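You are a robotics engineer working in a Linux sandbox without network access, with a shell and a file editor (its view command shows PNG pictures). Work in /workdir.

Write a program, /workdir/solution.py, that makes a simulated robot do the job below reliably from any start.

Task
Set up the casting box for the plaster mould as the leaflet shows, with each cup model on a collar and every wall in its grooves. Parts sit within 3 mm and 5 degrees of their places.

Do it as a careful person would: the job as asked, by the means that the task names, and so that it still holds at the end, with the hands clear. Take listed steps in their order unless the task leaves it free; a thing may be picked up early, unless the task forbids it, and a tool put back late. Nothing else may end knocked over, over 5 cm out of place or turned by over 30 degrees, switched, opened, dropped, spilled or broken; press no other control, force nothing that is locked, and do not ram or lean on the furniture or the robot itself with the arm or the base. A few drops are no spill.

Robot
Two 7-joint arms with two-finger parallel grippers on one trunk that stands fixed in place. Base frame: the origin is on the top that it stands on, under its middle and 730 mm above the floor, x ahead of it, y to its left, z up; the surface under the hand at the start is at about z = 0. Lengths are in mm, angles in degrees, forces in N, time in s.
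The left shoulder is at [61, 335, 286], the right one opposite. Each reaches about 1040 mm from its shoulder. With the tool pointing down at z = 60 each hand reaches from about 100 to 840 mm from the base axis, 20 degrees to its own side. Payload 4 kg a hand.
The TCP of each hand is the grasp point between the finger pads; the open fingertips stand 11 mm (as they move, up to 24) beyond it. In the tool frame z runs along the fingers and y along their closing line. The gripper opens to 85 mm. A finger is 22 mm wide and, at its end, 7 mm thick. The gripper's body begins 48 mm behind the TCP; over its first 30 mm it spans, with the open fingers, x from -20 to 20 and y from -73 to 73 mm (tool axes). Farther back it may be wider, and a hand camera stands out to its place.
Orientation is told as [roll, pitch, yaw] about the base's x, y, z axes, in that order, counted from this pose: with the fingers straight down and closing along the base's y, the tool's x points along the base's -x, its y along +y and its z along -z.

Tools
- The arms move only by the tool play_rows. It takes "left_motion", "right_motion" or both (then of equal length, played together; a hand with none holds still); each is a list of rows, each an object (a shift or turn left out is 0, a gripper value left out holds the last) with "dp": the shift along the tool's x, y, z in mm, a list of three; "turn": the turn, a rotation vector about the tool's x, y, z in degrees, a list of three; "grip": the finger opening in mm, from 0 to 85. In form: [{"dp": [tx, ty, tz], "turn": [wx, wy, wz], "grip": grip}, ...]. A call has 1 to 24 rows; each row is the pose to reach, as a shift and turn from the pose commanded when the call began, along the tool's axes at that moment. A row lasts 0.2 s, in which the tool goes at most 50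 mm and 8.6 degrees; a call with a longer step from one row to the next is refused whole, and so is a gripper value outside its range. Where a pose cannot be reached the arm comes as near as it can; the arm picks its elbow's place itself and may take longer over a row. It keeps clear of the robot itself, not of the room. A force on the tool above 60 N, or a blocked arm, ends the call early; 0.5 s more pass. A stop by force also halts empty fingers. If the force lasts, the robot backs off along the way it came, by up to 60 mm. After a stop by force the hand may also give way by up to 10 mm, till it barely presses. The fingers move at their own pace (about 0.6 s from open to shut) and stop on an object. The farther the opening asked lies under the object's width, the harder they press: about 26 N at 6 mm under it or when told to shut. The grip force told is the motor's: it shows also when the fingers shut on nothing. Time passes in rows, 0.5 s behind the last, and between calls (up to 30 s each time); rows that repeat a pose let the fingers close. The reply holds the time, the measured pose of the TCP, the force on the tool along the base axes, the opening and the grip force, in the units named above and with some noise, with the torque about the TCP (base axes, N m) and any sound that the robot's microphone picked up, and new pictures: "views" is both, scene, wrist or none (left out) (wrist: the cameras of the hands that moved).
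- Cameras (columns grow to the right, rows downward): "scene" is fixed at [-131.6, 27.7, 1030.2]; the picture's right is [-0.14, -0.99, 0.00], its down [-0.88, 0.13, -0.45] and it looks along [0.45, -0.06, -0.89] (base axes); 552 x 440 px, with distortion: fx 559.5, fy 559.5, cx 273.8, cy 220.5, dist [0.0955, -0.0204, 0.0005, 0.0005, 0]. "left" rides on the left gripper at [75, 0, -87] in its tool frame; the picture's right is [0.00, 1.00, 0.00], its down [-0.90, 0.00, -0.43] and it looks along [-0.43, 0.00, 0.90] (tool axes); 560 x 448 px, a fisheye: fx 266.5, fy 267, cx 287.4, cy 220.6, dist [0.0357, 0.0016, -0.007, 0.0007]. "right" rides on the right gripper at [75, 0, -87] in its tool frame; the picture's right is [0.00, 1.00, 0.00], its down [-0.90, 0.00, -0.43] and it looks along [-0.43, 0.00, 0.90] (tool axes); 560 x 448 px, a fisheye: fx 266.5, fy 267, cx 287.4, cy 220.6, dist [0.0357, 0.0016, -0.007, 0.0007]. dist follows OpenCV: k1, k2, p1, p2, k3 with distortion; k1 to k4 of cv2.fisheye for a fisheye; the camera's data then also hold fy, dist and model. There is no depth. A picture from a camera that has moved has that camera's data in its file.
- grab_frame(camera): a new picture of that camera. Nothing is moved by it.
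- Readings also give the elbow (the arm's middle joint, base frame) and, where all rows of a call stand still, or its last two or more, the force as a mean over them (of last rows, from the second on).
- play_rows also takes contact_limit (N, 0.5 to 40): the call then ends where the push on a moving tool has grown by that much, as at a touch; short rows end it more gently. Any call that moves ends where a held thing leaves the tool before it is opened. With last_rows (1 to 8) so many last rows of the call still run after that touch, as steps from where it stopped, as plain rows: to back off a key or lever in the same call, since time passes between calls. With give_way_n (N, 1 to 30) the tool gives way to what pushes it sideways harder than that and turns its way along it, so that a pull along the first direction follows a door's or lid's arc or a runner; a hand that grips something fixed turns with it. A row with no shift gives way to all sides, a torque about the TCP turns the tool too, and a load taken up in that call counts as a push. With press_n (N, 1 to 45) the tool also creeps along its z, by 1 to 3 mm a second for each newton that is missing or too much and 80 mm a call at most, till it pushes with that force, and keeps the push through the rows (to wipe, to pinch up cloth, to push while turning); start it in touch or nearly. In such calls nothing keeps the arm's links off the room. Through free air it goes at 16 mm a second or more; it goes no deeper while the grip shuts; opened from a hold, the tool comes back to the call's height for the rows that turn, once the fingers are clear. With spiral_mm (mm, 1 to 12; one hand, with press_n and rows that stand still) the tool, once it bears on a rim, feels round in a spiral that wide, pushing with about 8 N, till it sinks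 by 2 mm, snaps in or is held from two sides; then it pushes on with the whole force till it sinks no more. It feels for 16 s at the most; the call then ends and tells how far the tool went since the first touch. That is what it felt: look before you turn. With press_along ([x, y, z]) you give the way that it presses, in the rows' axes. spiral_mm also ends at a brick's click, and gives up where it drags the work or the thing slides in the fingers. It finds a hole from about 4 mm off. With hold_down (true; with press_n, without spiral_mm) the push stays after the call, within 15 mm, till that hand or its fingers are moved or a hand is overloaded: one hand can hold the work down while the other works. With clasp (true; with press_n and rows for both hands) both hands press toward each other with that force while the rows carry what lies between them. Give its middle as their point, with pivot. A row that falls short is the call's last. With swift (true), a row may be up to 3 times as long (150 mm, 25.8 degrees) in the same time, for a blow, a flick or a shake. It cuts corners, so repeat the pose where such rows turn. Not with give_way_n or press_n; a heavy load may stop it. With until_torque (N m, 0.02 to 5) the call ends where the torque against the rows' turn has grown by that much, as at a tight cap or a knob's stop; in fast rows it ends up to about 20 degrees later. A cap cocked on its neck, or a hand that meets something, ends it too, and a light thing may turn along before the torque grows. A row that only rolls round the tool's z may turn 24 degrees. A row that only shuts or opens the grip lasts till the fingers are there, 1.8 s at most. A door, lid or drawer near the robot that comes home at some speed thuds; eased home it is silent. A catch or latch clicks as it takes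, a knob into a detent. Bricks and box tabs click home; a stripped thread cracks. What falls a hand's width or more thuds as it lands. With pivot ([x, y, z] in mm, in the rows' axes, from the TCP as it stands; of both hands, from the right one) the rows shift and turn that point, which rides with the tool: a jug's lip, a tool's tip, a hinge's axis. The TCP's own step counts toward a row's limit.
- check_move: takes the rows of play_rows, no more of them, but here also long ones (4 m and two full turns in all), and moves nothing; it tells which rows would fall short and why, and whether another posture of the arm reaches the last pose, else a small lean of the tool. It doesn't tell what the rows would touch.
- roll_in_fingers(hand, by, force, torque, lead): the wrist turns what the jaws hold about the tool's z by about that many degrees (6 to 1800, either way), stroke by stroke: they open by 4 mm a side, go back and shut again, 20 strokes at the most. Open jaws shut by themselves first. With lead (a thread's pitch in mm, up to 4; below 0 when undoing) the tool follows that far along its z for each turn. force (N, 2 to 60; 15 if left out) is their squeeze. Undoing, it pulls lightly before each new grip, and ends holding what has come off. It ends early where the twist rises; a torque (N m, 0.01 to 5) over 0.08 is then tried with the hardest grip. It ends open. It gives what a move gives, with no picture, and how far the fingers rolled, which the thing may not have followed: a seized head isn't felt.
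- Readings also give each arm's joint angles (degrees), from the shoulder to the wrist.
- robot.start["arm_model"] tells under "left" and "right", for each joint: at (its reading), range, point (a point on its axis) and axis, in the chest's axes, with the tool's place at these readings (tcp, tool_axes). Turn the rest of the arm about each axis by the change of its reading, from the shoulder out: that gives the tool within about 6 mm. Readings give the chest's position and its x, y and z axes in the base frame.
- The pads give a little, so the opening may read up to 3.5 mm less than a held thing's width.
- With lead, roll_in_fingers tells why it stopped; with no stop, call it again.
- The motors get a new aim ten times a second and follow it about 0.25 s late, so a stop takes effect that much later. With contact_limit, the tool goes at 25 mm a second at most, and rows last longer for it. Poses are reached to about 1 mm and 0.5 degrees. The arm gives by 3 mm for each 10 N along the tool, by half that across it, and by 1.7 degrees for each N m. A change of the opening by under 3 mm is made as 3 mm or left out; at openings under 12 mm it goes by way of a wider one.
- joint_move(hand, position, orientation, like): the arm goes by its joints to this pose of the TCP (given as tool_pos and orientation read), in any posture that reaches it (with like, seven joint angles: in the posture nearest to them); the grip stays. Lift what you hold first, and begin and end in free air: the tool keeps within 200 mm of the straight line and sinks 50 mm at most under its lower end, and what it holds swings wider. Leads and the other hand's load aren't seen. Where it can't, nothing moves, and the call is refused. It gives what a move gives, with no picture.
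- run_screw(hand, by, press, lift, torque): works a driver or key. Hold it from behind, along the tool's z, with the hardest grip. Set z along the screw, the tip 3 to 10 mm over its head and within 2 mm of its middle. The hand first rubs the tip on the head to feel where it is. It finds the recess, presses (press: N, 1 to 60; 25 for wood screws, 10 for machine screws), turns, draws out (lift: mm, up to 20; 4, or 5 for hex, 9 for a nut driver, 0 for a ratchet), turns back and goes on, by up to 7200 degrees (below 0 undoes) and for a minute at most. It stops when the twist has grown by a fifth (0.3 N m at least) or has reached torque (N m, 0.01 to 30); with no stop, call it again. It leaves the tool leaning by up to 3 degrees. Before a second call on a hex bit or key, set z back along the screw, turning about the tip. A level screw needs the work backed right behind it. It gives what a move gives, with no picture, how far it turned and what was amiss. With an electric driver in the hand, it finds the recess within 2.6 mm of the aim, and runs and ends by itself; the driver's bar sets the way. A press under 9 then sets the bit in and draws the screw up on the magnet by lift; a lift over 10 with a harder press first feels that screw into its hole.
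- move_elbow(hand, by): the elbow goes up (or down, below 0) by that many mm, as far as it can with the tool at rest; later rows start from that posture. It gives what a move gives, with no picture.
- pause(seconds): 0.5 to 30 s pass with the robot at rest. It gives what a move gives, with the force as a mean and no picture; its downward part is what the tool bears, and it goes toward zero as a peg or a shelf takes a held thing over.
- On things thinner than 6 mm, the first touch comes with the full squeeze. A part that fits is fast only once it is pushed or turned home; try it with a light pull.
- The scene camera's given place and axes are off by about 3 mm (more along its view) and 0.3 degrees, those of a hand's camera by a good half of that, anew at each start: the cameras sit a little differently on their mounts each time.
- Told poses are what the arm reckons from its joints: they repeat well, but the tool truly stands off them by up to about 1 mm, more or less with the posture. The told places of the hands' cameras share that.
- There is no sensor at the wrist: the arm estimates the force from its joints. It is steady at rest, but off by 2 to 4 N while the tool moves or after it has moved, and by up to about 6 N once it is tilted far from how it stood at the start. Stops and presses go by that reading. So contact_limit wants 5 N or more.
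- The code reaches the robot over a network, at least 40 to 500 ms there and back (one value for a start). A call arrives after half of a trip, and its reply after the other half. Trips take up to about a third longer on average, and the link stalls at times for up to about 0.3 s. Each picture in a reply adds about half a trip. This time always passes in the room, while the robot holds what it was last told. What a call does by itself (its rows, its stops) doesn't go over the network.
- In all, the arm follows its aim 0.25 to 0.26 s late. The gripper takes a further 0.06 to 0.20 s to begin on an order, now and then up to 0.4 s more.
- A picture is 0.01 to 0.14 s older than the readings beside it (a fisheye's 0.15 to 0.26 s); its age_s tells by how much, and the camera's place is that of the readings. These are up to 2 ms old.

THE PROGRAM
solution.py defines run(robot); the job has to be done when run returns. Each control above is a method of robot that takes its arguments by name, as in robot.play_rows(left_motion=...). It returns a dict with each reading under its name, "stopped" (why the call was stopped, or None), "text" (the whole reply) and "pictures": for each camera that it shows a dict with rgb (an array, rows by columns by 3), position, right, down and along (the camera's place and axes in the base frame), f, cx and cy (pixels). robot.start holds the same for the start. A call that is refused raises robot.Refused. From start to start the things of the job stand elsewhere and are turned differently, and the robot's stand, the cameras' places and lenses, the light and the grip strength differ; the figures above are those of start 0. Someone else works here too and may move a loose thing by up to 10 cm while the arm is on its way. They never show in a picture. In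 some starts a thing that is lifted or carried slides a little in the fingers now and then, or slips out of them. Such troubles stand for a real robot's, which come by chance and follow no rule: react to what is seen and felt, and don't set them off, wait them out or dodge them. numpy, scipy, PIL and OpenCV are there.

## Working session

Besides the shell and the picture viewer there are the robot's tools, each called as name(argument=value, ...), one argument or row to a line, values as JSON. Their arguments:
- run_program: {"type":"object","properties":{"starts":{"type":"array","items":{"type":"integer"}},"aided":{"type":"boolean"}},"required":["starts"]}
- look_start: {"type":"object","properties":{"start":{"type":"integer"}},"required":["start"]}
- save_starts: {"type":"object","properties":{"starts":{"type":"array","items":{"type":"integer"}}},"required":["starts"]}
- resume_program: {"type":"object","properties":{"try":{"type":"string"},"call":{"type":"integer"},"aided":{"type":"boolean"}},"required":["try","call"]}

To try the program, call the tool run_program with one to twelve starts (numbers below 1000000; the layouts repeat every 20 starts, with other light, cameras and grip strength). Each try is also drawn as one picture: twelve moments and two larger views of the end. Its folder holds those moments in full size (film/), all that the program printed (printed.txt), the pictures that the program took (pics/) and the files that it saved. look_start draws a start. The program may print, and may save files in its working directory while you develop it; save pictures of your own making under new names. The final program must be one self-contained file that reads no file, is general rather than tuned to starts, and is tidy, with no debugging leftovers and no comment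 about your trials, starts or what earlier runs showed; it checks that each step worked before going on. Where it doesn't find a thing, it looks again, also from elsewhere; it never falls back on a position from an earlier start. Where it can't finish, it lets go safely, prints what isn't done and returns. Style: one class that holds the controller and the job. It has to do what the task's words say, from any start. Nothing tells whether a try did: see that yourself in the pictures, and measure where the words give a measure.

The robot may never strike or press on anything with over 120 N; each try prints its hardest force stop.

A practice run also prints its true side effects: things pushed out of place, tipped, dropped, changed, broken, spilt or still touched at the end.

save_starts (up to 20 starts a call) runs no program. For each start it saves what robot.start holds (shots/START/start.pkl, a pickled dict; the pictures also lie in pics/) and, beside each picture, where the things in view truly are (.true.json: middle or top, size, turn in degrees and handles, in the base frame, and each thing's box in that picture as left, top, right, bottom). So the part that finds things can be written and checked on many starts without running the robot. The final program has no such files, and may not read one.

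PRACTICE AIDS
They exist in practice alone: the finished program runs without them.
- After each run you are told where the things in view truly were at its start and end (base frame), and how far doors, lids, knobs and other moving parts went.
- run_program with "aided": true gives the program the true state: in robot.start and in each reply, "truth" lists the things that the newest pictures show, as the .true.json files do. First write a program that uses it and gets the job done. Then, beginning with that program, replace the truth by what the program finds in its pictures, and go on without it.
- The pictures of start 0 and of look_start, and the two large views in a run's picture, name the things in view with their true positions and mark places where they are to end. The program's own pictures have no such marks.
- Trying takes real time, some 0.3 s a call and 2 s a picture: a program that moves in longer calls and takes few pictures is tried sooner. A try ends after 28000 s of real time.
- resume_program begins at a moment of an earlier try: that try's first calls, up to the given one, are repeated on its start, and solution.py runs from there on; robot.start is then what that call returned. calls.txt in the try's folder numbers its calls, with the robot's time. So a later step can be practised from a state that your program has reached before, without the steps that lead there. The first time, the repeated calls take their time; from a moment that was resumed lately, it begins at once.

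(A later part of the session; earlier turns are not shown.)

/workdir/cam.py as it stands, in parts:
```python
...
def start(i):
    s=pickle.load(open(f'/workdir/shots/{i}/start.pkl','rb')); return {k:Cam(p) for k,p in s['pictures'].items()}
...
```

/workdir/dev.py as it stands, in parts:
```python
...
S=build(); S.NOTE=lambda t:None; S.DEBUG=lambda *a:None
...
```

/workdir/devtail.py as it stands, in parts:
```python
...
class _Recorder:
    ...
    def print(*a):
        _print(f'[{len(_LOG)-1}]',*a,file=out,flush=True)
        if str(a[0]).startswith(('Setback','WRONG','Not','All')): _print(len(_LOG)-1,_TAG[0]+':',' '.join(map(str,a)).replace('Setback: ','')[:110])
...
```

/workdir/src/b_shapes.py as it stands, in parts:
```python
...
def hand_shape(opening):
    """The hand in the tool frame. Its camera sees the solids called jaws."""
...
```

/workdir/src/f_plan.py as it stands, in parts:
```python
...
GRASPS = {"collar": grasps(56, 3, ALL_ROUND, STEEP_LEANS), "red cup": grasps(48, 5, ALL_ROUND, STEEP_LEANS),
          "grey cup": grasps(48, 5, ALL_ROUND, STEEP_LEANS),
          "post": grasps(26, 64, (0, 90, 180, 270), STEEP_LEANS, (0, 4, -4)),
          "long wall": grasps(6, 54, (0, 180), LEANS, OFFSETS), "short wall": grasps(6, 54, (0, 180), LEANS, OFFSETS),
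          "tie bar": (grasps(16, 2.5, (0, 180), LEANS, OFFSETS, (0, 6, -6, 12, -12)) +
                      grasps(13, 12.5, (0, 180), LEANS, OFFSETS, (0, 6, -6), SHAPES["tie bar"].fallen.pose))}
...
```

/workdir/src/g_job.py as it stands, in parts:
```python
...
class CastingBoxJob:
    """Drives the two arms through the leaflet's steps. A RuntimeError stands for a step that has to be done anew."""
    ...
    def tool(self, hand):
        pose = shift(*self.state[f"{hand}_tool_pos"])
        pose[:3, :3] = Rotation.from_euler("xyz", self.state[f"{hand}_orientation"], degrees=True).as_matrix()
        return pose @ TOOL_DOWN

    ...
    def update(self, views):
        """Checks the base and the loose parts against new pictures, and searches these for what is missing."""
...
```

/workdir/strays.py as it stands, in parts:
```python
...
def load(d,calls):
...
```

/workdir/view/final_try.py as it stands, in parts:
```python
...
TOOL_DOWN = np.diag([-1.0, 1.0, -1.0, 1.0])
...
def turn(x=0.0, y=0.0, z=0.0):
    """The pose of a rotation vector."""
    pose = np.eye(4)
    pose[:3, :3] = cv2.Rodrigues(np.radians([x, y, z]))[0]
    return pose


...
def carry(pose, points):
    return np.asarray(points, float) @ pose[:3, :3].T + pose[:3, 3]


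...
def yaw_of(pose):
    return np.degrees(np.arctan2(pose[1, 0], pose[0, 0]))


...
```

```bash
cd /workdir && grep -n "def bar_shape" -A22 src/b_shapes.py; cat > t81.py <<'E'
from dev import *
import types,time
st=pickle.load(open('shots/355/start.pkl','rb'))
J=S.CastingBoxJob(types.SimpleNamespace(start=st,Refused=Exception)); J.__dict__.update(pickle.load(open('state355.pkl','rb')))
print(J.board[:3,3],S.yaw_of(J.board),S.BOARD_AND_MARGIN)
for w in S.GRASPS['tie bar']: print(w.style,w.width,w.tool[:3,3].round(1))
for roll in (55,60,65,70,75,80,85,90):
  for o in (16,22,28):
    T=S.TOOL_DOWN.copy(); T=S.turn(x=roll)@T
    p=S.carry(T,S.hand_shape(o).skin); i=p[:,2].argmin()
    print(roll,o,p[i].round(1))
E
python t81.py
```

```text
132:def bar_shape():
133-    """A bar that has fallen stands on its edge."""
134-    end = ((BAR.end, 0), (BAR.end, BAR.height))
135-    x = BAR.hole_x - np.sqrt(BAR.end ** 2 - BAR.half ** 2)
136-    edges = [line((-x, y, z), (x, y, z), 3) for y in (-BAR.half, BAR.half) for z in (0, BAR.height)]
137-    for side in (-BAR.hole_x, BAR.hole_x):
138-        rims = np.vstack([circle(BAR.end, z, 36, side) for z in (0, BAR.height)])
139-        edges += [rims[np.abs(rims[:, 0]) > x + 1]] + [circle(BAR.hole, z, 20, side) for z in (0, BAR.height)]
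140-    solids = [box((-x, x), (-BAR.half, BAR.half), (0, BAR.height))]
141-    solids += [revolved(end, side) for side in (-BAR.hole_x, BAR.hole_x)]
142-    on_edge = Record(pose=shift(0, BAR.height / 2, BAR.end) @ turn(x=90), period=180,
143-                     girth=loop(rectangle(BAR.hole_x + BAR.end, BAR.height / 2), BAR.end + BAR.half, 2))
144-    return shape(solids, edges, (0.77, 0.13), 180, fallen=on_edge)
145-
146-
147-SHAPES = {"board": board_shape(), "base": base_shape(), "collar": collar_shape(),
148-          "red cup": cup_shape(RED_PROFILE, (0.45, 0.26)), "grey cup": cup_shape(GREY_PROFILE, (-0.03, -0.07)),
149-          "post": post_shape(), "long wall": wall_shape(WALL.long, 0.1), "short wall": wall_shape(WALL.short, 0.18),
150-          "tie bar": bar_shape()}
151-
152-
153-def solids_of(kind, pose):
154-    return [(pose, body) for body in SHAPES[kind].solids]
[310.67  64.96  -0.62] 90.03184017301048 namespace(corners=array([[-423., -153.,  -12.],
       [-423., -153.,   12.],
       [-423.,  153.,  -12.],
       [-423.,  153.,   12.],
       [ 423., -153.,  -12.],
       [ 423., -153.,   12.],
       [ 423.,  153.,  -12.],
       [ 423.,  153.,   12.]]), normals=array([[-1., -0., -0.],
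       [ 0., -1.,  0.],
       [-0., -0., -1.],
       [-0., -0.,  1.],
       [ 0.,  1., -0.],
       [ 1., -0., -0.]]), offsets=array([-423., -153.,  -12.,  -12., -153., -423.]), middle=array([0., 0., 0.]), radius=np.float64(449.9799995555358))
(16, 0, 0, 0) 16 [ 0.   0.  26.9]
(16, 0, 0, 0) 16 [ 0.  -2.3 28.6]
(16, 0, 0, 0) 16 [ 0.   2.3 28.6]
(16, 0, 0, 0) 16 [ 0.  -5.  30.1]
(16, 0, 0, 0) 16 [ 0.   5.  30.1]
(16, 0, 0, 180) 16 [ 0.   0.  26.9]
(16, 0, 0, 180) 16 [ 0.   2.3 28.6]
(16, 0, 0, 180) 16 [-0.  -2.3 28.6]
(16, 0, 0, 180) 16 [ 0.   5.  30.1]
(16, 0, 0, 180) 16 [-0.  -5.  30.1]
(16, 0, 15, 0) 16 [15.   0.  26.9]
(16, 0, 15, 0) 16 [15.  -2.3 28.6]
(16, 0, 15, 0) 16 [15.   2.3 28.6]
(16, 0, 15, 0) 16 [15.  -5.  30.1]
(16, 0, 15, 0) 16 [15.   5.  30.1]
(16, 0, 15, 180) 16 [-15.    0.   26.9]
(16, 0, 15, 180) 16 [-15.    2.3  28.6]
(16, 0, 15, 180) 16 [-15.   -2.3  28.6]
(16, 0, 15, 180) 16 [-15.    5.   30.1]
(16, 0, 15, 180) 16 [-15.   -5.   30.1]
(16, 0, -15, 0) 16 [-15.    0.   26.9]
(16, 0, -15, 0) 16 [-15.   -2.3  28.6]
(16, 0, -15, 0) 16 [-15.    2.3  28.6]
(16, 0, -15, 0) 16 [-15.   -5.   30.1]
(16, 0, -15, 0) 16 [-15.    5.   30.1]
(16, 0, -15, 180) 16 [15.  -0.  26.9]
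(16, 0, -15, 180) 16 [15.   2.3 28.6]
(16, 0, -15, 180) 16 [15.  -2.3 28.6]
(16, 0, -15, 180) 16 [15.   5.  30.1]
(16, 0, -15, 180) 16 [15.  -5.  30.1]
(16, 0, 30, 0) 16 [30.   0.  26.9]
(16, 0, 30, 0) 16 [30.  -2.3 28.6]
(16, 0, 30, 0) 16 [30.   2.3 28.6]
(16, 0, 30, 0) 16 [30.  -5.  30.1]
(16, 0, 30, 0) 16 [30.   5.  30.1]
(16, 0, 30, 180) 16 [-30.    0.   26.9]
(16, 0, 30, 180) 16 [-30.    2.3  28.6]
(16, 0, 30, 180) 16 [-30.   -2.3  28.6]
(16, 0, 30, 180) 16 [-30.    5.   30.1]
(16, 0, 30, 180) 16 [-30.   -5.   30.1]
(16, 0, -30, 0) 16 [-30.    0.   26.9]
(16, 0, -30, 0) 16 [-30.   -2.3  28.6]
(16, 0, -30, 0) 16 [-30.    2.3  28.6]
(16, 0, -30, 0) 16 [-30.   -5.   30.1]
(16, 0, -30, 0) 16 [-30.    5.   30.1]
(16, 0, -30, 180) 16 [30.  -0.  26.9]
(16, 0, -30, 180) 16 [30.   2.3 28.6]
(16, 0, -30, 180) 16 [30.  -2.3 28.6]
(16, 0, -30, 180) 16 [30.   5.  30.1]
(16, 0, -30, 180) 16 [30.  -5.  30.1]
(16, 15, 0, 0) 16 [ 4.2  0.  28.9]
(16, 15, 0, 0) 16 [ 4.2 -2.5 30.6]
(16, 15, 0, 0) 16 [ 4.2  2.5 30.6]
(16, 15, 0, 0) 16 [ 4.2 -5.4 32.1]
(16, 15, 0, 0) 16 [ 4.2  5.4 32.1]
(16, 15, 0, 180) 16 [-4.2  0.  28.9]
(16, 15, 0, 180) 16 [-4.2  2.5 30.6]
(16, 15, 0, 180) 16 [-4.2 -2.5 30.6]
(16, 15, 0, 180) 16 [-4.2  5.4 32.1]
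(16, 15, 0, 180) 16 [-4.2 -5.4 32.1]
(16, 15, 15, 0) 16 [19.2  0.  28.9]
(16, 15, 15, 0) 16 [19.2 -2.5 30.6]
(16, 15, 15, 0) 16 [19.2  2.5 30.6]
(16, 15, 15, 0) 16 [19.2 -5.4 32.1]
(16, 15, 15, 0) 16 [19.2  5.4 32.1]
(16, 15, 15, 180) 16 [-19.2   0.   28.9]
(16, 15, 15, 180) 16 [-19.2   2.5  30.6]
(16, 15, 15, 180) 16 [-19.2  -2.5  30.6]
(16, 15, 15, 180) 16 [-19.2   5.4  32.1]
(16, 15, 15, 180) 16 [-19.2  -5.4  32.1]
(16, 15, -15, 0) 16 [-10.8   0.   28.9]
(16, 15, -15, 0) 16 [-10.8  -2.5  30.6]
(16, 15, -15, 0) 16 [-10.8   2.5  30.6]
(16, 15, -15, 0) 16 [-10.8  -5.4  32.1]
(16, 15, -15, 0) 16 [-10.8   5.4  32.1]
(16, 15, -15, 180) 16 [10.8 -0.  28.9]
(16, 15, -15, 180) 16 [10.8  2.5 30.6]
(16, 15, -15, 180) 16 [10.8 -2.5 30.6]
(16, 15, -15, 180) 16 [10.8  5.4 32.1]
(16, 15, -15, 180) 16 [10.8 -5.4 32.1]
(16, 15, 30, 0) 16 [34.2  0.  28.9]
(16, 15, 30, 0) 16 [34.2 -2.5 30.6]
(16, 15, 30, 0) 16 [34.2  2.5 30.6]
(16, 15, 30, 0) 16 [34.2 -5.4 32.1]
(16, 15, 30, 0) 16 [34.2  5.4 32.1]
(16, 15, 30, 180) 16 [-34.2   0.   28.9]
(16, 15, 30, 180) 16 [-34.2   2.5  30.6]
(16, 15, 30, 180) 16 [-34.2  -2.5  30.6]
(16, 15, 30, 180) 16 [-34.2   5.4  32.1]
(16, 15, 30, 180) 16 [-34.2  -5.4  32.1]
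(16, 15, -30, 0) 16 [-25.8   0.   28.9]
(16, 15, -30, 0) 16 [-25.8  -2.5  30.6]
(16, 15, -30, 0) 16 [-25.8   2.5  30.6]
(16, 15, -30, 0) 16 [-25.8  -5.4  32.1]
(16, 15, -30, 0) 16 [-25.8   5.4  32.1]
(16, 15, -30, 180) 16 [25.8 -0.  28.9]
(16, 15, -30, 180) 16 [25.8  2.5 30.6]
(16, 15, -30, 180) 16 [25.8 -2.5 30.6]
(16, 15, -30, 180) 16 [25.8  5.4 32.1]
(16, 15, -30, 180) 16 [25.8 -5.4 32.1]
(16, -15, 0, 0) 16 [-4.2  0.  28.9]
(16, -15, 0, 0) 16 [-4.2 -2.5 30.6]
(16, -15, 0, 0) 16 [-4.2  2.5 30.6]
(16, -15, 0, 0) 16 [-4.2 -5.4 32.1]
(16, -15, 0, 0) 16 [-4.2  5.4 32.1]
(16, -15, 0, 180) 16 [ 4.2 -0.  28.9]
(16, -15, 0, 180) 16 [ 4.2  2.5 30.6]
(16, -15, 0, 180) 16 [ 4.2 -2.5 30.6]
(16, -15, 0, 180) 16 [ 4.2  5.4 32.1]
(16, -15, 0, 180) 16 [ 4.2 -5.4 32.1]
(16, -15, 15, 0) 16 [10.8  0.  28.9]
(16, -15, 15, 0) 16 [10.8 -2.5 30.6]
(16, -15, 15, 0) 16 [10.8  2.5 30.6]
(16, -15, 15, 0) 16 [10.8 -5.4 32.1]
(16, -15, 15, 0) 16 [10.8  5.4 32.1]
(16, -15, 15, 180) 16 [-10.8   0.   28.9]
(16, -15, 15, 180) 16 [-10.8   2.5  30.6]
(16, -15, 15, 180) 16 [-10.8  -2.5  30.6]
(16, -15, 15, 180) 16 [-10.8   5.4  32.1]
(16, -15, 15, 180) 16 [-10.8  -5.4  32.1]
(16, -15, -15, 0) 16 [-19.2   0.   28.9]
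(16, -15, -15, 0) 16 [-19.2  -2.5  30.6]
(16, -15, -15, 0) 16 [-19.2   2.5  30.6]
(16, -15, -15, 0) 16 [-19.2  -5.4  32.1]
(16, -15, -15, 0) 16 [-19.2   5.4  32.1]
(16, -15, -15, 180) 16 [19.2 -0.  28.9]
(16, -15, -15, 180) 16 [19.2  2.5 30.6]
(16, -15, -15, 180) 16 [19.2 -2.5 30.6]
(16, -15, -15, 180) 16 [19.2  5.4 32.1]
(16, -15, -15, 180) 16 [19.2 -5.4 32.1]
(16, -15, 30, 0) 16 [25.8  0.  28.9]
(16, -15, 30, 0) 16 [25.8 -2.5 30.6]
(16, -15, 30, 0) 16 [25.8  2.5 30.6]
(16, -15, 30, 0) 16 [25.8 -5.4 32.1]
(16, -15, 30, 0) 16 [25.8  5.4 32.1]
(16, -15, 30, 180) 16 [-25.8   0.   28.9]
(16, -15, 30, 180) 16 [-25.8   2.5  30.6]
(16, -15, 30, 180) 16 [-25.8  -2.5  30.6]
(16, -15, 30, 180) 16 [-25.8   5.4  32.1]
(16, -15, 30, 180) 16 [-25.8  -5.4  32.1]
(16, -15, -30, 0) 16 [-34.2   0.   28.9]
(16, -15, -30, 0) 16 [-34.2  -2.5  30.6]
(16, -15, -30, 0) 16 [-34.2   2.5  30.6]
(16, -15, -30, 0) 16 [-34.2  -5.4  32.1]
(16, -15, -30, 0) 16 [-34.2   5.4  32.1]
(16, -15, -30, 180) 16 [34.2 -0.  28.9]
(16, -15, -30, 180) 16 [34.2  2.5 30.6]
(16, -15, -30, 180) 16 [34.2 -2.5 30.6]
(16, -15, -30, 180) 16 [34.2  5.4 32.1]
(16, -15, -30, 180) 16 [34.2 -5.4 32.1]
(16, 25, 0, 0) 16 [ 6.9  0.  29.2]
(16, 25, 0, 0) 16 [ 6.9 -2.6 31. ]
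(16, 25, 0, 0) 16 [ 6.9  2.6 31. ]
(16, 25, 0, 0) 16 [ 6.9 -5.5 32.4]
(16, 25, 0, 0) 16 [ 6.9  5.5 32.4]
(16, 25, 0, 180) 16 [-6.9  0.  29.2]
(16, 25, 0, 180) 16 [-6.9  2.6 31. ]
(16, 25, 0, 180) 16 [-6.9 -2.6 31. ]
(16, 25, 0, 180) 16 [-6.9  5.5 32.4]
(16, 25, 0, 180) 16 [-6.9 -5.5 32.4]
(16, 25, 15, 0) 16 [21.9  0.  29.2]
(16, 25, 15, 0) 16 [21.9 -2.6 31. ]
(16, 25, 15, 0) 16 [21.9  2.6 31. ]
(16, 25, 15, 0) 16 [21.9 -5.5 32.4]
(16, 25, 15, 0) 16 [21.9  5.5 32.4]
(16, 25, 15, 180) 16 [-21.9   0.   29.2]
(16, 25, 15, 180) 16 [-21.9   2.6  31. ]
(16, 25, 15, 180) 16 [-21.9  -2.6  31. ]
(16, 25, 15, 180) 16 [-21.9   5.5  32.4]
(16, 25, 15, 180) 16 [-21.9  -5.5  32.4]
(16, 25, -15, 0) 16 [-8.1  0.  29.2]
(16, 25, -15, 0) 16 [-8.1 -2.6 31. ]
(16, 25, -15, 0) 16 [-8.1  2.6 31. ]
(16, 25, -15, 0) 16 [-8.1 -5.5 32.4]
(16, 25, -15, 0) 16 [-8.1  5.5 32.4]
(16, 25, -15, 180) 16 [ 8.1 -0.  29.2]
(16, 25, -15, 180) 16 [ 8.1  2.6 31. ]
(16, 25, -15, 180) 16 [ 8.1 -2.6 31. ]
(16, 25, -15, 180) 16 [ 8.1  5.5 32.4]
(16, 25, -15, 180) 16 [ 8.1 -5.5 32.4]
(16, 25, 30, 0) 16 [36.9  0.  29.2]
(16, 25, 30, 0) 16 [36.9 -2.6 31. ]
(16, 25, 30, 0) 16 [36.9  2.6 31. ]
(16, 25, 30, 0) 16 [36.9 -5.5 32.4]
(16, 25, 30, 0) 16 [36.9  5.5 32.4]
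(16, 25, 30, 180) 16 [-36.9   0.   29.2]
(16, 25, 30, 180) 16 [-36.9   2.6  31. ]
(16, 25, 30, 180) 16 [-36.9  -2.6  31. ]
(16, 25, 30, 180) 16 [-36.9   5.5  32.4]
(16, 25, 30, 180) 16 [-36.9  -5.5  32.4]
(16, 25, -30, 0) 16 [-23.1   0.   29.2]
(16, 25, -30, 0) 16 [-23.1  -2.6  31. ]
(16, 25, -30, 0) 16 [-23.1   2.6  31. ]
(16, 25, -30, 0) 16 [-23.1  -5.5  32.4]
(16, 25, -30, 0) 16 [-23.1   5.5  32.4]
(16, 25, -30, 180) 16 [23.1 -0.  29.2]
(16, 25, -30, 180) 16 [23.1  2.6 31. ]
(16, 25, -30, 180) 16 [23.1 -2.6 31. ]
(16, 25, -30, 180) 16 [23.1  5.5 32.4]
(16, 25, -30, 180) 16 [23.1 -5.5 32.4]
(16, -25, 0, 0) 16 [-6.9  0.  29.2]
(16, -25, 0, 0) 16 [-6.9 -2.6 31. ]
(16, -25, 0, 0) 16 [-6.9  2.6 31. ]
(16, -25, 0, 0) 16 [-6.9 -5.5 32.4]
(16, -25, 0, 0) 16 [-6.9  5.5 32.4]
(16, -25, 0, 180) 16 [ 6.9 -0.  29.2]
(16, -25, 0, 180) 16 [ 6.9  2.6 31. ]
(16, -25, 0, 180) 16 [ 6.9 -2.6 31. ]
(16, -25, 0, 180) 16 [ 6.9  5.5 32.4]
(16, -25, 0, 180) 16 [ 6.9 -5.5 32.4]
(16, -25, 15, 0) 16 [ 8.1  0.  29.2]
(16, -25, 15, 0) 16 [ 8.1 -2.6 31. ]
(16, -25, 15, 0) 16 [ 8.1  2.6 31. ]
(16, -25, 15, 0) 16 [ 8.1 -5.5 32.4]
(16, -25, 15, 0) 16 [ 8.1  5.5 32.4]
(16, -25, 15, 180) 16 [-8.1  0.  29.2]
(16, -25, 15, 180) 16 [-8.1  2.6 31. ]
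(16, -25, 15, 180) 16 [-8.1 -2.6 31. ]
(16, -25, 15, 180) 16 [-8.1  5.5 32.4]
(16, -25, 15, 180) 16 [-8.1 -5.5 32.4]
(16, -25, -15, 0) 16 [-21.9   0.   29.2]
(16, -25, -15, 0) 16 [-21.9  -2.6  31. ]
(16, -25, -15, 0) 16 [-21.9   2.6  31. ]
(16, -25, -15, 0) 16 [-21.9  -5.5  32.4]
(16, -25, -15, 0) 16 [-21.9   5.5  32.4]
(16, -25, -15, 180) 16 [21.9 -0.  29.2]
(16, -25, -15, 180) 16 [21.9  2.6 31. ]
(16, -25, -15, 180) 16 [21.9 -2.6 31. ]
(16, -25, -15, 180) 16 [21.9  5.5 32.4]
(16, -25, -15, 180) 16 [21.9 -5.5 32.4]
(16, -25, 30, 0) 16 [23.1  0.  29.2]
(16, -25, 30, 0) 16 [23.1 -2.6 31. ]
(16, -25, 30, 0) 16 [23.1  2.6 31. ]
(16, -25, 30, 0) 16 [23.1 -5.5 32.4]
(16, -25, 30, 0) 16 [23.1  5.5 32.4]
(16, -25, 30, 180) 16 [-23.1   0.   29.2]
(16, -25, 30, 180) 16 [-23.1   2.6  31. ]
(16, -25, 30, 180) 16 [-23.1  -2.6  31. ]
(16, -25, 30, 180) 16 [-23.1   5.5  32.4]
(16, -25, 30, 180) 16 [-23.1  -5.5  32.4]
(16, -25, -30, 0) 16 [-36.9   0.   29.2]
(16, -25, -30, 0) 16 [-36.9  -2.6  31. ]
(16, -25, -30, 0) 16 [-36.9   2.6  31. ]
(16, -25, -30, 0) 16 [-36.9  -5.5  32.4]
(16, -25, -30, 0) 16 [-36.9   5.5  32.4]
(16, -25, -30, 180) 16 [36.9 -0.  29.2]
(16, -25, -30, 180) 16 [36.9  2.6 31. ]
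(16, -25, -30, 180) 16 [36.9 -2.6 31. ]
(16, -25, -30, 180) 16 [36.9  5.5 32.4]
(16, -25, -30, 180) 16 [36.9 -5.5 32.4]
(16, 35, 0, 0) 16 [ 9.4  0.  28.8]
(16, 35, 0, 0) 16 [ 9.4 -2.5 30.5]
(16, 35, 0, 0) 16 [ 9.4  2.5 30.5]
(16, 35, 0, 0) 16 [ 9.4 -5.4 31.9]
(16, 35, 0, 0) 16 [ 9.4  5.4 31.9]
(16, 35, 0, 180) 16 [-9.4  0.  28.8]
(16, 35, 0, 180) 16 [-9.4  2.5 30.5]
(16, 35, 0, 180) 16 [-9.4 -2.5 30.5]
(16, 35, 0, 180) 16 [-9.4  5.4 31.9]
(16, 35, 0, 180) 16 [-9.4 -5.4 31.9]
(16, 35, 15, 0) 16 [24.4  0.  28.8]
(16, 35, 15, 0) 16 [24.4 -2.5 30.5]
(16, 35, 15, 0) 16 [24.4  2.5 30.5]
(16, 35, 15, 0) 16 [24.4 -5.4 31.9]
(16, 35, 15, 0) 16 [24.4  5.4 31.9]
(16, 35, 15, 180) 16 [-24.4   0.   28.8]
(16, 35, 15, 180) 16 [-24.4   2.5  30.5]
(16, 35, 15, 180) 16 [-24.4  -2.5  30.5]
(16, 35, 15, 180) 16 [-24.4   5.4  31.9]
(16, 35, 15, 180) 16 [-24.4  -5.4  31.9]
(16, 35, -15, 0) 16 [-5.6  0.  28.8]
(16, 35, -15, 0) 16 [-5.6 -2.5 30.5]
(16, 35, -15, 0) 16 [-5.6  2.5 30.5]
(16, 35, -15, 0) 16 [-5.6 -5.4 31.9]
(16, 35, -15, 0) 16 [-5.6  5.4 31.9]
(16, 35, -15, 180) 16 [ 5.6 -0.  28.8]
(16, 35, -15, 180) 16 [ 5.6  2.5 30.5]
(16, 35, -15, 180) 16 [ 5.6 -2.5 30.5]
(16, 35, -15, 180) 16 [ 5.6  5.4 31.9]
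(16, 35, -15, 180) 16 [ 5.6 -5.4 31.9]
(16, 35, 30, 0) 16 [39.4  0.  28.8]
(16, 35, 30, 0) 16 [39.4 -2.5 30.5]
(16, 35, 30, 0) 16 [39.4  2.5 30.5]
(16, 35, 30, 0) 16 [39.4 -5.4 31.9]
(16, 35, 30, 0) 16 [39.4  5.4 31.9]
(16, 35, 30, 180) 16 [-39.4   0.   28.8]
(16, 35, 30, 180) 16 [-39.4   2.5  30.5]
(16, 35, 30, 180) 16 [-39.4  -2.5  30.5]
(16, 35, 30, 180) 16 [-39.4   5.4  31.9]
(16, 35, 30, 180) 16 [-39.4  -5.4  31.9]
(16, 35, -30, 0) 16 [-20.6   0.   28.8]
(16, 35, -30, 0) 16 [-20.6  -2.5  30.5]
(16, 35, -30, 0) 16 [-20.6   2.5  30.5]
(16, 35, -30, 0) 16 [-20.6  -5.4  31.9]
(16, 35, -30, 0) 16 [-20.6   5.4  31.9]
(16, 35, -30, 180) 16 [20.6 -0.  28.8]
(16, 35, -30, 180) 16 [20.6  2.5 30.5]
(16, 35, -30, 180) 16 [20.6 -2.5 30.5]
(16, 35, -30, 180) 16 [20.6  5.4 31.9]
(16, 35, -30, 180) 16 [20.6 -5.4 31.9]
(16, -35, 0, 0) 16 [-9.4  0.  28.8]
(16, -35, 0, 0) 16 [-9.4 -2.5 30.5]
(16, -35, 0, 0) 16 [-9.4  2.5 30.5]
(16, -35, 0, 0) 16 [-9.4 -5.4 31.9]
(16, -35, 0, 0) 16 [-9.4  5.4 31.9]
(16, -35, 0, 180) 16 [ 9.4 -0.  28.8]
(16, -35, 0, 180) 16 [ 9.4  2.5 30.5]
(16, -35, 0, 180) 16 [ 9.4 -2.5 30.5]
(16, -35, 0, 180) 16 [ 9.4  5.4 31.9]
(16, -35, 0, 180) 16 [ 9.4 -5.4 31.9]
(16, -35, 15, 0) 16 [ 5.6  0.  28.8]
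(16, -35, 15, 0) 16 [ 5.6 -2.5 30.5]
(16, -35, 15, 0) 16 [ 5.6  2.5 30.5]
(16, -35, 15, 0) 16 [ 5.6 -5.4 31.9]
(16, -35, 15, 0) 16 [ 5.6  5.4 31.9]
(16, -35, 15, 180) 16 [-5.6  0.  28.8]
(16, -35, 15, 180) 16 [-5.6  2.5 30.5]
(16, -35, 15, 180) 16 [-5.6 -2.5 30.5]
(16, -35, 15, 180) 16 [-5.6  5.4 31.9]
(16, -35, 15, 180) 16 [-5.6 -5.4 31.9]
(16, -35, -15, 0) 16 [-24.4   0.   28.8]
(16, -35, -15, 0) 16 [-24.4  -2.5  30.5]
(16, -35, -15, 0) 16 [-24.4   2.5  30.5]
(16, -35, -15, 0) 16 [-24.4  -5.4  31.9]
(16, -35, -15, 0) 16 [-24.4   5.4  31.9]
(16, -35, -15, 180) 16 [24.4 -0.  28.8]
(16, -35, -15, 180) 16 [24.4  2.5 30.5]
(16, -35, -15, 180) 16 [24.4 -2.5 30.5]
(16, -35, -15, 180) 16 [24.4  5.4 31.9]
(16, -35, -15, 180) 16 [24.4 -5.4 31.9]
(16, -35, 30, 0) 16 [20.6  0.  28.8]
(16, -35, 30, 0) 16 [20.6 -2.5 30.5]
(16, -35, 30, 0) 16 [20.6  2.5 30.5]
(16, -35, 30, 0) 16 [20.6 -5.4 31.9]
(16, -35, 30, 0) 16 [20.6  5.4 31.9]
(16, -35, 30, 180) 16 [-20.6   0.   28.8]
(16, -35, 30, 180) 16 [-20.6   2.5  30.5]
(16, -35, 30, 180) 16 [-20.6  -2.5  30.5]
< truncated lines 375-385 >
....4  5.4 31.9]
(16, -35, -30, 180) 16 [39.4 -5.4 31.9]
(16, 45, 0, 0) 16 [11.6  0.  27.5]
(16, 45, 0, 0) 16 [11.6 -2.4 29.3]
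(16, 45, 0, 0) 16 [11.6  2.4 29.3]
(16, 45, 0, 0) 16 [11.6 -5.1 30.7]
(16, 45, 0, 0) 16 [11.6  5.1 30.7]
(16, 45, 0, 180) 16 [-11.6   0.   27.5]
(16, 45, 0, 180) 16 [-11.6   2.4  29.3]
(16, 45, 0, 180) 16 [-11.6  -2.4  29.3]
(16, 45, 0, 180) 16 [-11.6   5.1  30.7]
(16, 45, 0, 180) 16 [-11.6  -5.1  30.7]
(16, 45, 15, 0) 16 [26.6  0.  27.5]
(16, 45, 15, 0) 16 [26.6 -2.4 29.3]
(16, 45, 15, 0) 16 [26.6  2.4 29.3]
(16, 45, 15, 0) 16 [26.6 -5.1 30.7]
(16, 45, 15, 0) 16 [26.6  5.1 30.7]
(16, 45, 15, 180) 16 [-26.6   0.   27.5]
(16, 45, 15, 180) 16 [-26.6   2.4  29.3]
(16, 45, 15, 180) 16 [-26.6  -2.4  29.3]
(16, 45, 15, 180) 16 [-26.6   5.1  30.7]
(16, 45, 15, 180) 16 [-26.6  -5.1  30.7]
(16, 45, -15, 0) 16 [-3.4  0.  27.5]
(16, 45, -15, 0) 16 [-3.4 -2.4 29.3]
(16, 45, -15, 0) 16 [-3.4  2.4 29.3]
(16, 45, -15, 0) 16 [-3.4 -5.1 30.7]
(16, 45, -15, 0) 16 [-3.4  5.1 30.7]
(16, 45, -15, 180) 16 [ 3.4 -0.  27.5]
(16, 45, -15, 180) 16 [ 3.4  2.4 29.3]
(16, 45, -15, 180) 16 [ 3.4 -2.4 29.3]
(16, 45, -15, 180) 16 [ 3.4  5.1 30.7]
(16, 45, -15, 180) 16 [ 3.4 -5.1 30.7]
(16, 45, 30, 0) 16 [41.6  0.  27.5]
(16, 45, 30, 0) 16 [41.6 -2.4 29.3]
(16, 45, 30, 0) 16 [41.6  2.4 29.3]
(16, 45, 30, 0) 16 [41.6 -5.1 30.7]
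(16, 45, 30, 0) 16 [41.6  5.1 30.7]
(16, 45, 30, 180) 16 [-41.6   0.   27.5]
(16, 45, 30, 180) 16 [-41.6   2.4  29.3]
(16, 45, 30, 180) 16 [-41.6  -2.4  29.3]
(16, 45, 30, 180) 16 [-41.6   5.1  30.7]
(16, 45, 30, 180) 16 [-41.6  -5.1  30.7]
(16, 45, -30, 0) 16 [-18.4   0.   27.5]
(16, 45, -30, 0) 16 [-18.4  -2.4  29.3]
(16, 45, -30, 0) 16 [-18.4   2.4  29.3]
(16, 45, -30, 0) 16 [-18.4  -5.1  30.7]
(16, 45, -30, 0) 16 [-18.4   5.1  30.7]
(16, 45, -30, 180) 16 [18.4 -0.  27.5]
(16, 45, -30, 180) 16 [18.4  2.4 29.3]
(16, 45, -30, 180) 16 [18.4 -2.4 29.3]
(16, 45, -30, 180) 16 [18.4  5.1 30.7]
(16, 45, -30, 180) 16 [18.4 -5.1 30.7]
(16, -45, 0, 0) 16 [-11.6   0.   27.5]
(16, -45, 0, 0) 16 [-11.6  -2.4  29.3]
(16, -45, 0, 0) 16 [-11.6   2.4  29.3]
(16, -45, 0, 0) 16 [-11.6  -5.1  30.7]
(16, -45, 0, 0) 16 [-11.6   5.1  30.7]
(16, -45, 0, 180) 16 [11.6 -0.  27.5]
(16, -45, 0, 180) 16 [11.6  2.4 29.3]
(16, -45, 0, 180) 16 [11.6 -2.4 29.3]
(16, -45, 0, 180) 16 [11.6  5.1 30.7]
(16, -45, 0, 180) 16 [11.6 -5.1 30.7]
(16, -45, 15, 0) 16 [ 3.4  0.  27.5]
(16, -45, 15, 0) 16 [ 3.4 -2.4 29.3]
(16, -45, 15, 0) 16 [ 3.4  2.4 29.3]
(16, -45, 15, 0) 16 [ 3.4 -5.1 30.7]
(16, -45, 15, 0) 16 [ 3.4  5.1 30.7]
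(16, -45, 15, 180) 16 [-3.4  0.  27.5]
(16, -45, 15, 180) 16 [-3.4  2.4 29.3]
(16, -45, 15, 180) 16 [-3.4 -2.4 29.3]
(16, -45, 15, 180) 16 [-3.4  5.1 30.7]
(16, -45, 15, 180) 16 [-3.4 -5.1 30.7]
(16, -45, -15, 0) 16 [-26.6   0.   27.5]
(16, -45, -15, 0) 16 [-26.6  -2.4  29.3]
(16, -45, -15, 0) 16 [-26.6   2.4  29.3]
(16, -45, -15, 0) 16 [-26.6  -5.1  30.7]
(16, -45, -15, 0) 16 [-26.6   5.1  30.7]
(16, -45, -15, 180) 16 [26.6 -0.  27.5]
(16, -45, -15, 180) 16 [26.6  2.4 29.3]
(16, -45, -15, 180) 16 [26.6 -2.4 29.3]
(16, -45, -15, 180) 16 [26.6  5.1 30.7]
(16, -45, -15, 180) 16 [26.6 -5.1 30.7]
(16, -45, 30, 0) 16 [18.4  0.  27.5]
(16, -45, 30, 0) 16 [18.4 -2.4 29.3]
(16, -45, 30, 0) 16 [18.4  2.4 29.3]
(16, -45, 30, 0) 16 [18.4 -5.1 30.7]
(16, -45, 30, 0) 16 [18.4  5.1 30.7]
(16, -45, 30, 180) 16 [-18.4   0.   27.5]
(16, -45, 30, 180) 16 [-18.4   2.4  29.3]
(16, -45, 30, 180) 16 [-18.4  -2.4  29.3]
(16, -45, 30, 180) 16 [-18.4   5.1  30.7]
(16, -45, 30, 180) 16 [-18.4  -5.1  30.7]
(16, -45, -30, 0) 16 [-41.6   0.   27.5]
(16, -45, -30, 0) 16 [-41.6  -2.4  29.3]
(16, -45, -30, 0) 16 [-41.6   2.4  29.3]
(16, -45, -30, 0) 16 [-41.6  -5.1  30.7]
(16, -45, -30, 0) 16 [-41.6   5.1  30.7]
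(16, -45, -30, 180) 16 [41.6 -0.  27.5]
(16, -45, -30, 180) 16 [41.6  2.4 29.3]
(16, -45, -30, 180) 16 [41.6 -2.4 29.3]
(16, -45, -30, 180) 16 [41.6  5.1 30.7]
(16, -45, -30, 180) 16 [41.6 -5.1 30.7]
(13, 0, 0, 0) 13 [ 0.  25.4  6.5]
(13, 0, 0, 0) 13 [ 0.  27.   8.8]
(13, 0, 0, 0) 13 [ 0.  27.   4.2]
(13, 0, 0, 180) 13 [ 0.  25.4  6.5]
(13, 0, 0, 180) 13 [ 0.  27.   4.2]
(13, 0, 0, 180) 13 [-0.  27.   8.8]
(13, 0, 15, 0) 13 [15.  25.4  6.5]
(13, 0, 15, 0) 13 [15.  27.   8.8]
(13, 0, 15, 0) 13 [15.  27.   4.2]
(13, 0, 15, 180) 13 [-15.   25.4   6.5]
(13, 0, 15, 180) 13 [-15.   27.    4.2]
(13, 0, 15, 180) 13 [-15.   27.    8.8]
(13, 0, -15, 0) 13 [-15.   25.4   6.5]
(13, 0, -15, 0) 13 [-15.   27.    8.8]
(13, 0, -15, 0) 13 [-15.   27.    4.2]
(13, 0, -15, 180) 13 [15.  25.4  6.5]
(13, 0, -15, 180) 13 [15.  27.   4.2]
(13, 0, -15, 180) 13 [15.  27.   8.8]
(13, 0, 30, 0) 13 [30.  25.4  6.5]
(13, 0, 30, 0) 13 [30.  27.   8.8]
(13, 0, 30, 0) 13 [30.  27.   4.2]
(13, 0, 30, 180) 13 [-30.   25.4   6.5]
(13, 0, 30, 180) 13 [-30.   27.    4.2]
(13, 0, 30, 180) 13 [-30.   27.    8.8]
(13, 0, -30, 0) 13 [-30.   25.4   6.5]
(13, 0, -30, 0) 13 [-30.   27.    8.8]
(13, 0, -30, 0) 13 [-30.   27.    4.2]
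(13, 0, -30, 180) 13 [30.  25.4  6.5]
(13, 0, -30, 180) 13 [30.  27.   4.2]
(13, 0, -30, 180) 13 [30.  27.   8.8]
(13, 15, 0, 0) 13 [ 4.3 27.4  6.5]
(13, 15, 0, 0) 13 [ 4.3 29.   9. ]
(13, 15, 0, 0) 13 [ 4.3 29.   4. ]
(13, 15, 0, 180) 13 [-4.3 27.4  6.5]
(13, 15, 0, 180) 13 [-4.3 29.   4. ]
(13, 15, 0, 180) 13 [-4.3 29.   9. ]
(13, 15, 15, 0) 13 [19.3 27.4  6.5]
(13, 15, 15, 0) 13 [19.3 29.   9. ]
(13, 15, 15, 0) 13 [19.3 29.   4. ]
(13, 15, 15, 180) 13 [-19.3  27.4   6.5]
(13, 15, 15, 180) 13 [-19.3  29.    4. ]
(13, 15, 15, 180) 13 [-19.3  29.    9. ]
(13, 15, -15, 0) 13 [-10.7  27.4   6.5]
(13, 15, -15, 0) 13 [-10.7  29.    9. ]
(13, 15, -15, 0) 13 [-10.7  29.    4. ]
(13, 15, -15, 180) 13 [10.7 27.4  6.5]
(13, 15, -15, 180) 13 [10.7 29.   4. ]
(13, 15, -15, 180) 13 [10.7 29.   9. ]
(13, 15, 30, 0) 13 [34.3 27.4  6.5]
(13, 15, 30, 0) 13 [34.3 29.   9. ]
(13, 15, 30, 0) 13 [34.3 29.   4. ]
(13, 15, 30, 180) 13 [-34.3  27.4   6.5]
(13, 15, 30, 180) 13 [-34.3  29.    4. ]
(13, 15, 30, 180) 13 [-34.3  29.    9. ]
(13, 15, -30, 0) 13 [-25.7  27.4   6.5]
(13, 15, -30, 0) 13 [-25.7  29.    9. ]
(13, 15, -30, 0) 13 [-25.7  29.    4. ]
(13, 15, -30, 180) 13 [25.7 27.4  6.5]
(13, 15, -30, 180) 13 [25.7 29.   4. ]
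(13, 15, -30, 180) 13 [25.7 29.   9. ]
(13, -15, 0, 0) 13 [-4.3 27.4  6.5]
(13, -15, 0, 0) 13 [-4.3 29.   9. ]
(13, -15, 0, 0) 13 [-4.3 29.   4. ]
(13, -15, 0, 180) 13 [ 4.3 27.4  6.5]
(13, -15, 0, 180) 13 [ 4.3 29.   4. ]
(13, -15, 0, 180) 13 [ 4.3 29.   9. ]
(13, -15, 15, 0) 13 [10.7 27.4  6.5]
(13, -15, 15, 0) 13 [10.7 29.   9. ]
(13, -15, 15, 0) 13 [10.7 29.   4. ]
(13, -15, 15, 180) 13 [-10.7  27.4   6.5]
(13, -15, 15, 180) 13 [-10.7  29.    4. ]
(13, -15, 15, 180) 13 [-10.7  29.    9. ]
(13, -15, -15, 0) 13 [-19.3  27.4   6.5]
(13, -15, -15, 0) 13 [-19.3  29.    9. ]
(13, -15, -15, 0) 13 [-19.3  29.    4. ]
(13, -15, -15, 180) 13 [19.3 27.4  6.5]
(13, -15, -15, 180) 13 [19.3 29.   4. ]
(13, -15, -15, 180) 13 [19.3 29.   9. ]
(13, -15, 30, 0) 13 [25.7 27.4  6.5]
(13, -15, 30, 0) 13 [25.7 29.   9. ]
(13, -15, 30, 0) 13 [25.7 29.   4. ]
(13, -15, 30, 180) 13 [-25.7  27.4   6.5]
(13, -15, 30, 180) 13 [-25.7  29.    4. ]
(13, -15, 30, 180) 13 [-25.7  29.    9. ]
(13, -15, -30, 0) 13 [-34.3  27.4   6.5]
(13, -15, -30, 0) 13 [-34.3  29.    9. ]
(13, -15, -30, 0) 13 [-34.3  29.    4. ]
(13, -15, -30, 180) 13 [34.3 27.4  6.5]
(13, -15, -30, 180) 13 [34.3 29.   4. ]
(13, -15, -30, 180) 13 [34.3 29.   9. ]
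(13, 25, 0, 0) 13 [ 6.9 27.8  6.5]
(13, 25, 0, 0) 13 [ 6.9 29.4  9.1]
(13, 25, 0, 0) 13 [ 6.9 29.4  3.9]
(13, 25, 0, 180) 13 [-6.9 27.8  6.5]
(13, 25, 0, 180) 13 [-6.9 29.4  3.9]
(13, 25, 0, 180) 13 [-6.9 29.4  9.1]
(13, 25, 15, 0) 13 [21.9 27.8  6.5]
(13, 25, 15, 0) 13 [21.9 29.4  9.1]
(13, 25, 15, 0) 13 [21.9 29.4  3.9]
(13, 25, 15, 180) 13 [-21.9  27.8   6.5]
(13, 25, 15, 180) 13 [-21.9  29.4   3.9]
(13, 25, 15, 180) 13 [-21.9  29.4   9.1]
(13, 25, -15, 0) 13 [-8.1 27.8  6.5]
(13, 25, -15, 0) 13 [-8.1 29.4  9.1]
(13, 25, -15, 0) 13 [-8.1 29.4  3.9]
(13, 25, -15, 180) 13 [ 8.1 27.8  6.5]
(13, 25, -15, 180) 13 [ 8.1 29.4  3.9]
(13, 25, -15, 180) 13 [ 8.1 29.4  9.1]
(13, 25, 30, 0) 13 [36.9 27.8  6.5]
(13, 25, 30, 0) 13 [36.9 29.4  9.1]
(13, 25, 30, 0) 13 [36.9 29.4  3.9]
(13, 25, 30, 180) 13 [-36.9  27.8   6.5]
(13, 25, 30, 180) 13 [-36.9  29.4   3.9]
(13, 25, 30, 180) 13 [-36.9  29.4   9.1]
(13, 25, -30, 0) 13 [-23.1  27.8   6.5]
(13, 25, -30, 0) 13 [-23.1  29.4   9.1]
(13, 25, -30, 0) 13 [-23.1  29.4   3.9]
(13, 25, -30, 180) 13 [23.1 27.8  6.5]
(13, 25, -30, 180) 13 [23.1 29.4  3.9]
(13, 25, -30, 180) 13 [23.1 29.4  9.1]
(13, -25, 0, 0) 13 [-6.9 27.8  6.5]
(13, -25, 0, 0) 13 [-6.9 29.4  9.1]
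(13, -25, 0, 0) 13 [-6.9 29.4  3.9]
(13, -25, 0, 180) 13 [ 6.9 27.8  6.5]
(13, -25, 0, 180) 13 [ 6.9 29.4  3.9]
(13, -25, 0, 180) 13 [ 6.9 29.4  9.1]
(13, -25, 15, 0) 13 [ 8.1 27.8  6.5]
(13, -25, 15, 0) 13 [ 8.1 29.4  9.1]
(13, -25, 15, 0) 13 [ 8.1 29.4  3.9]
(13, -25, 15, 180) 13 [-8.1 27.8  6.5]
(13, -25, 15, 180) 13 [-8.1 29.4  3.9]
(13, -25, 15, 180) 13 [-8.1 29.4  9.1]
(13, -25, -15, 0) 13 [-21.9  27.8   6.5]
(13, -25, -15, 0) 13 [-21.9  29.4   9.1]
(13, -25, -15, 0) 13 [-21.9  29.4   3.9]
(13, -25, -15, 180) 13 [21.9 27.8  6.5]
(13, -25, -15, 180) 13 [21.9 29.4  3.9]
(13, -25, -15, 180) 13 [21.9 29.4  9.1]
(13, -25, 30, 0) 13 [23.1 27.8  6.5]
(13, -25, 30, 0) 13 [23.1 29.4  9.1]
(13, -25, 30, 0) 13 [23.1 29.4  3.9]
(13, -25, 30, 180) 13 [-23.1  27.8   6.5]
(13, -25, 30, 180) 13 [-23.1  29.4   3.9]
(13, -25, 30, 180) 13 [-23.1  29.4   9.1]
(13, -25, -30, 0) 13 [-36.9  27.8   6.5]
(13, -25, -30, 0) 13 [-36.9  29.4   9.1]
(13, -25, -30, 0) 13 [-36.9  29.4   3.9]
(13, -25, -30, 180) 13 [36.9 27.8  6.5]
(13, -25, -30, 180) 13 [36.9 29.4  3.9]
(13, -25, -30, 180) 13 [36.9 29.4  9.1]
(13, 35, 0, 0) 13 [ 9.4 27.3  6.5]
(13, 35, 0, 0) 13 [ 9.4 28.9  9. ]
(13, 35, 0, 0) 13 [ 9.4 28.9  4. ]
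(13, 35, 0, 180) 13 [-9.4 27.3  6.5]
(13, 35, 0, 180) 13 [-9.4 28.9  4. ]
(13, 35, 0, 180) 13 [-9.4 28.9  9. ]
(13, 35, 15, 0) 13 [24.4 27.3  6.5]
(13, 35, 15, 0) 13 [24.4 28.9  9. ]
(13, 35, 15, 0) 13 [24.4 28.9  4. ]
(13, 35, 15, 180) 13 [-24.4  27.3   6.5]
(13, 35, 15, 180) 13 [-24.4  28.9   4. ]
(13, 35, 15, 180) 13 [-24.4  28.9   9. ]
(13, 35, -15, 0) 13 [-5.6 27.3  6.5]
(13, 35, -15, 0) 13 [-5.6 28.9  9. ]
(13, 35, -15, 0) 13 [-5.6 28.9  4. ]
(13, 35, -15, 180) 13 [ 5.6 27.3  6.5]
(13, 35, -15, 180) 13 [ 5.6 28.9  4. ]
(13, 35, -15, 180) 13 [ 5.6 28.9  9. ]
(13, 35, 30, 0) 13 [39.4 27.3  6.5]
(13, 35, 30, 0) 13 [39.4 28.9  9. ]
(13, 35, 30, 0) 13 [39.4 28.9  4. ]
(13, 35, 30, 180) 13 [-39.4  27.3   6.5]
(13, 35, 30, 180) 13 [-39.4  28.9   4. ]
(13, 35, 30, 180) 13 [-39.4  28.9   9. ]
(13, 35, -30, 0) 13 [-20.6  27.3   6.5]
(13, 35, -30, 0) 13 [-20.6  28.9   9. ]
(13, 35, -30, 0) 13 [-20.6  28.9   4. ]
(13, 35, -30, 180) 13 [20.6 27.3  6.5]
(13, 35, -30, 180) 13 [20.6 28.9  4. ]
(13, 35, -30, 180) 13 [20.6 28.9  9. ]
(13, -35, 0, 0) 13 [-9.4 27.3  6.5]
(13, -35, 0, 0) 13 [-9.4 28.9  9. ]
(13, -35, 0, 0) 13 [-9.4 28.9  4. ]
(13, -35, 0, 180) 13 [ 9.4 27.3  6.5]
(13, -35, 0, 180) 13 [ 9.4 28.9  4. ]
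(13, -35, 0, 180) 13 [ 9.4 28.9  9. ]
(13, -35, 15, 0) 13 [ 5.6 27.3  6.5]
(13, -35, 15, 0) 13 [ 5.6 28.9  9. ]
(13, -35, 15, 0) 13 [ 5.6 28.9  4. ]
(13, -35, 15, 180) 13 [-5.6 27.3  6.5]
(13, -35, 15, 180) 13 [-5.6 28.9  4. ]
(13, -35, 15, 180) 13 [-5.6 28.9  9. ]
(13, -35, -15, 0) 13 [-24.4  27.3   6.5]
(13, -35, -15, 0) 13 [-24.4  28.9   9. ]
(13, -35, -15, 0) 13 [-24.4  28.9   4. ]
(13, -35, -15, 180) 13 [24.4 27.3  6.5]
(13, -35, -15, 180) 13 [24.4 28.9  4. ]
(13, -35, -15, 180) 13 [24.4 28.9  9. ]
(13, -35, 30, 0) 13 [20.6 27.3  6.5]
(13, -35, 30, 0) 13 [20.6 28.9  9. ]
(13, -35, 30, 0) 13 [20.6 28.9  4. ]
(13, -35, 30, 180) 13 [-20.6  27.3   6.5]
(13, -35, 30, 180) 13 [-20.6  28.9   4. ]
(13, -35, 30, 180) 13 [-20.6  28.9   9. ]
(13, -35, -30, 0) 13 [-39.4  27.3   6.5]
(13, -35, -30, 0) 13 [-39.4  28.9   9. ]
(13, -35, -30, 0) 13 [-39.4  28.9   4. ]
(13, -35, -30, 180) 13 [39.4 27.3  6.5]
(13, -35, -30, 180) 13 [39.4 28.9  4. ]
(13, -35, -30, 180) 13 [39.4 28.9  9. ]
(13, 45, 0, 0) 13 [11.6 26.   6.5]
(13, 45, 0, 0) 13 [11.6 27.6  8.9]
(13, 45, 0, 0) 13 [11.6 27.6  4.1]
(13, 45, 0, 180) 13 [-11.6  26.    6.5]
(13, 45, 0, 180) 13 [-11.6  27.6   4.1]
(13, 45, 0, 180) 13 [-11.6  27.6   8.9]
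(13, 45, 15, 0) 13 [26.6 26.   6.5]
(13, 45, 15, 0) 13 [26.6 27.6  8.9]
(13, 45, 15, 0) 13 [26.6 27.6  4.1]
(13, 45, 15, 180) 13 [-26.6  26.    6.5]
(13, 45, 15, 180) 13 [-26.6  27.6   4.1]
(13, 45, 15, 180) 13 [-26.6  27.6   8.9]
(13, 45, -15, 0) 13 [-3.4 26.   6.5]
(13, 45, -15, 0) 13 [-3.4 27.6  8.9]
(13, 45, -15, 0) 13 [-3.4 27.6  4.1]
(13, 45, -15, 180) 13 [ 3.4 26.   6.5]
(13, 45, -15, 180) 13 [ 3.4 27.6  4.1]
(13, 45, -15, 180) 13 [ 3.4 27.6  8.9]
(13, 45, 30, 0) 13 [41.6 26.   6.5]
(13, 45, 30, 0) 13 [41.6 27.6  8.9]
(13, 45, 30, 0) 13 [41.6 27.6  4.1]
(13, 45, 30, 180) 13 [-41.6  26.    6.5]
(13, 45, 30, 180) 13 [-41.6  27.6   4.1]
(13, 45, 30, 180) 13 [-41.6  27.6   8.9]
(13, 45, -30, 0) 13 [-18.4  26.    6.5]
(13, 45, -30, 0) 13 [-18.4  27.6   8.9]
(13, 45, -30, 0) 13 [-18.4  27.6   4.1]
(13, 45, -30, 180) 13 [18.4 26.   6.5]
(13, 45, -30, 180) 13 [18.4 27.6  4.1]
(13, 45, -30, 180) 13 [18.4 27.6  8.9]
(13, -45, 0, 0) 13 [-11.6  26.    6.5]
(13, -45, 0, 0) 13 [-11.6  27.6   8.9]
(13, -45, 0, 0) 13 [-11.6  27.6   4.1]
(13, -45, 0, 180) 13 [11.6 26.   6.5]
(13, -45, 0, 180) 13 [11.6 27.6  4.1]
(13, -45, 0, 180) 13 [11.6 27.6  8.9]
(13, -45, 15, 0) 13 [ 3.4 26.   6.5]
(13, -45, 15, 0) 13 [ 3.4 27.6  8.9]
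(13, -45, 15, 0) 13 [ 3.4 27.6  4.1]
(13, -45, 15, 180) 13 [-3.4 26.   6.5]
(13, -45, 15, 180) 13 [-3.4 27.6  4.1]
(13, -45, 15, 180) 13 [-3.4 27.6  8.9]
(13, -45, -15, 0) 13 [-26.6  26.    6.5]
(13, -45, -15, 0) 13 [-26.6  27.6   8.9]
(13, -45, -15, 0) 13 [-26.6  27.6   4.1]
(13, -45, -15, 180) 13 [26.6 26.   6.5]
(13, -45, -15, 180) 13 [26.6 27.6  4.1]
(13, -45, -15, 180) 13 [26.6 27.6  8.9]
(13, -45, 30, 0) 13 [18.4 26.   6.5]
(13, -45, 30, 0) 13 [18.4 27.6  8.9]
(13, -45, 30, 0) 13 [18.4 27.6  4.1]
(13, -45, 30, 180) 13 [-18.4  26.    6.5]
(13, -45, 30, 180) 13 [-18.4  27.6   4.1]
(13, -45, 30, 180) 13 [-18.4  27.6   8.9]
(13, -45, -30, 0) 13 [-41.6  26.    6.5]
(13, -45, -30, 0) 13 [-41.6  27.6   8.9]
(13, -45, -30, 0) 13 [-41.6  27.6   4.1]
(13, -45, -30, 180) 13 [41.6 26.   6.5]
(13, -45, -30, 180) 13 [41.6 27.6  4.1]
(13, -45, -30, 180) 13 [41.6 27.6  8.9]
55 16 [  9.    1.6 -28. ]
55 22 [  9.   -0.3 -30.3]
55 28 [  9.   -2.3 -32.5]
60 16 [ 14.  -96.1 -29.8]
60 22 [  9.    2.3 -30.2]
60 28 [  9.    0.5 -32.6]
65 16 [ 14.  -93.2 -38. ]
65 22 [ 14.  -94.5 -37. ]
65 28 [ 14.  -95.7 -35.9]
70 16 [ 14.  -89.5 -46. ]
70 22 [ 14.  -90.9 -45. ]
70 28 [ 14.  -92.3 -44.1]
75 16 [ 14.  -85.1 -53.6]
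75 22 [ 14.  -86.6 -52.8]
75 28 [ 14.  -88.1 -52. ]
80 16 [ 14.  -80.2 -60.8]
80 22 [ 14.  -81.7 -60.1]
80 28 [ 14.  -83.2 -59.4]
85 16 [ 14.  -74.5 -67.6]
85 22 [ 14.  -76.1 -67. ]
85 28 [ 14.  -77.7 -66.5]
90 16 [ 14.  -68.4 -73.8]
90 22 [ 14.  -70.  -73.4]
90 28 [ 14.  -71.6 -73. ]
```

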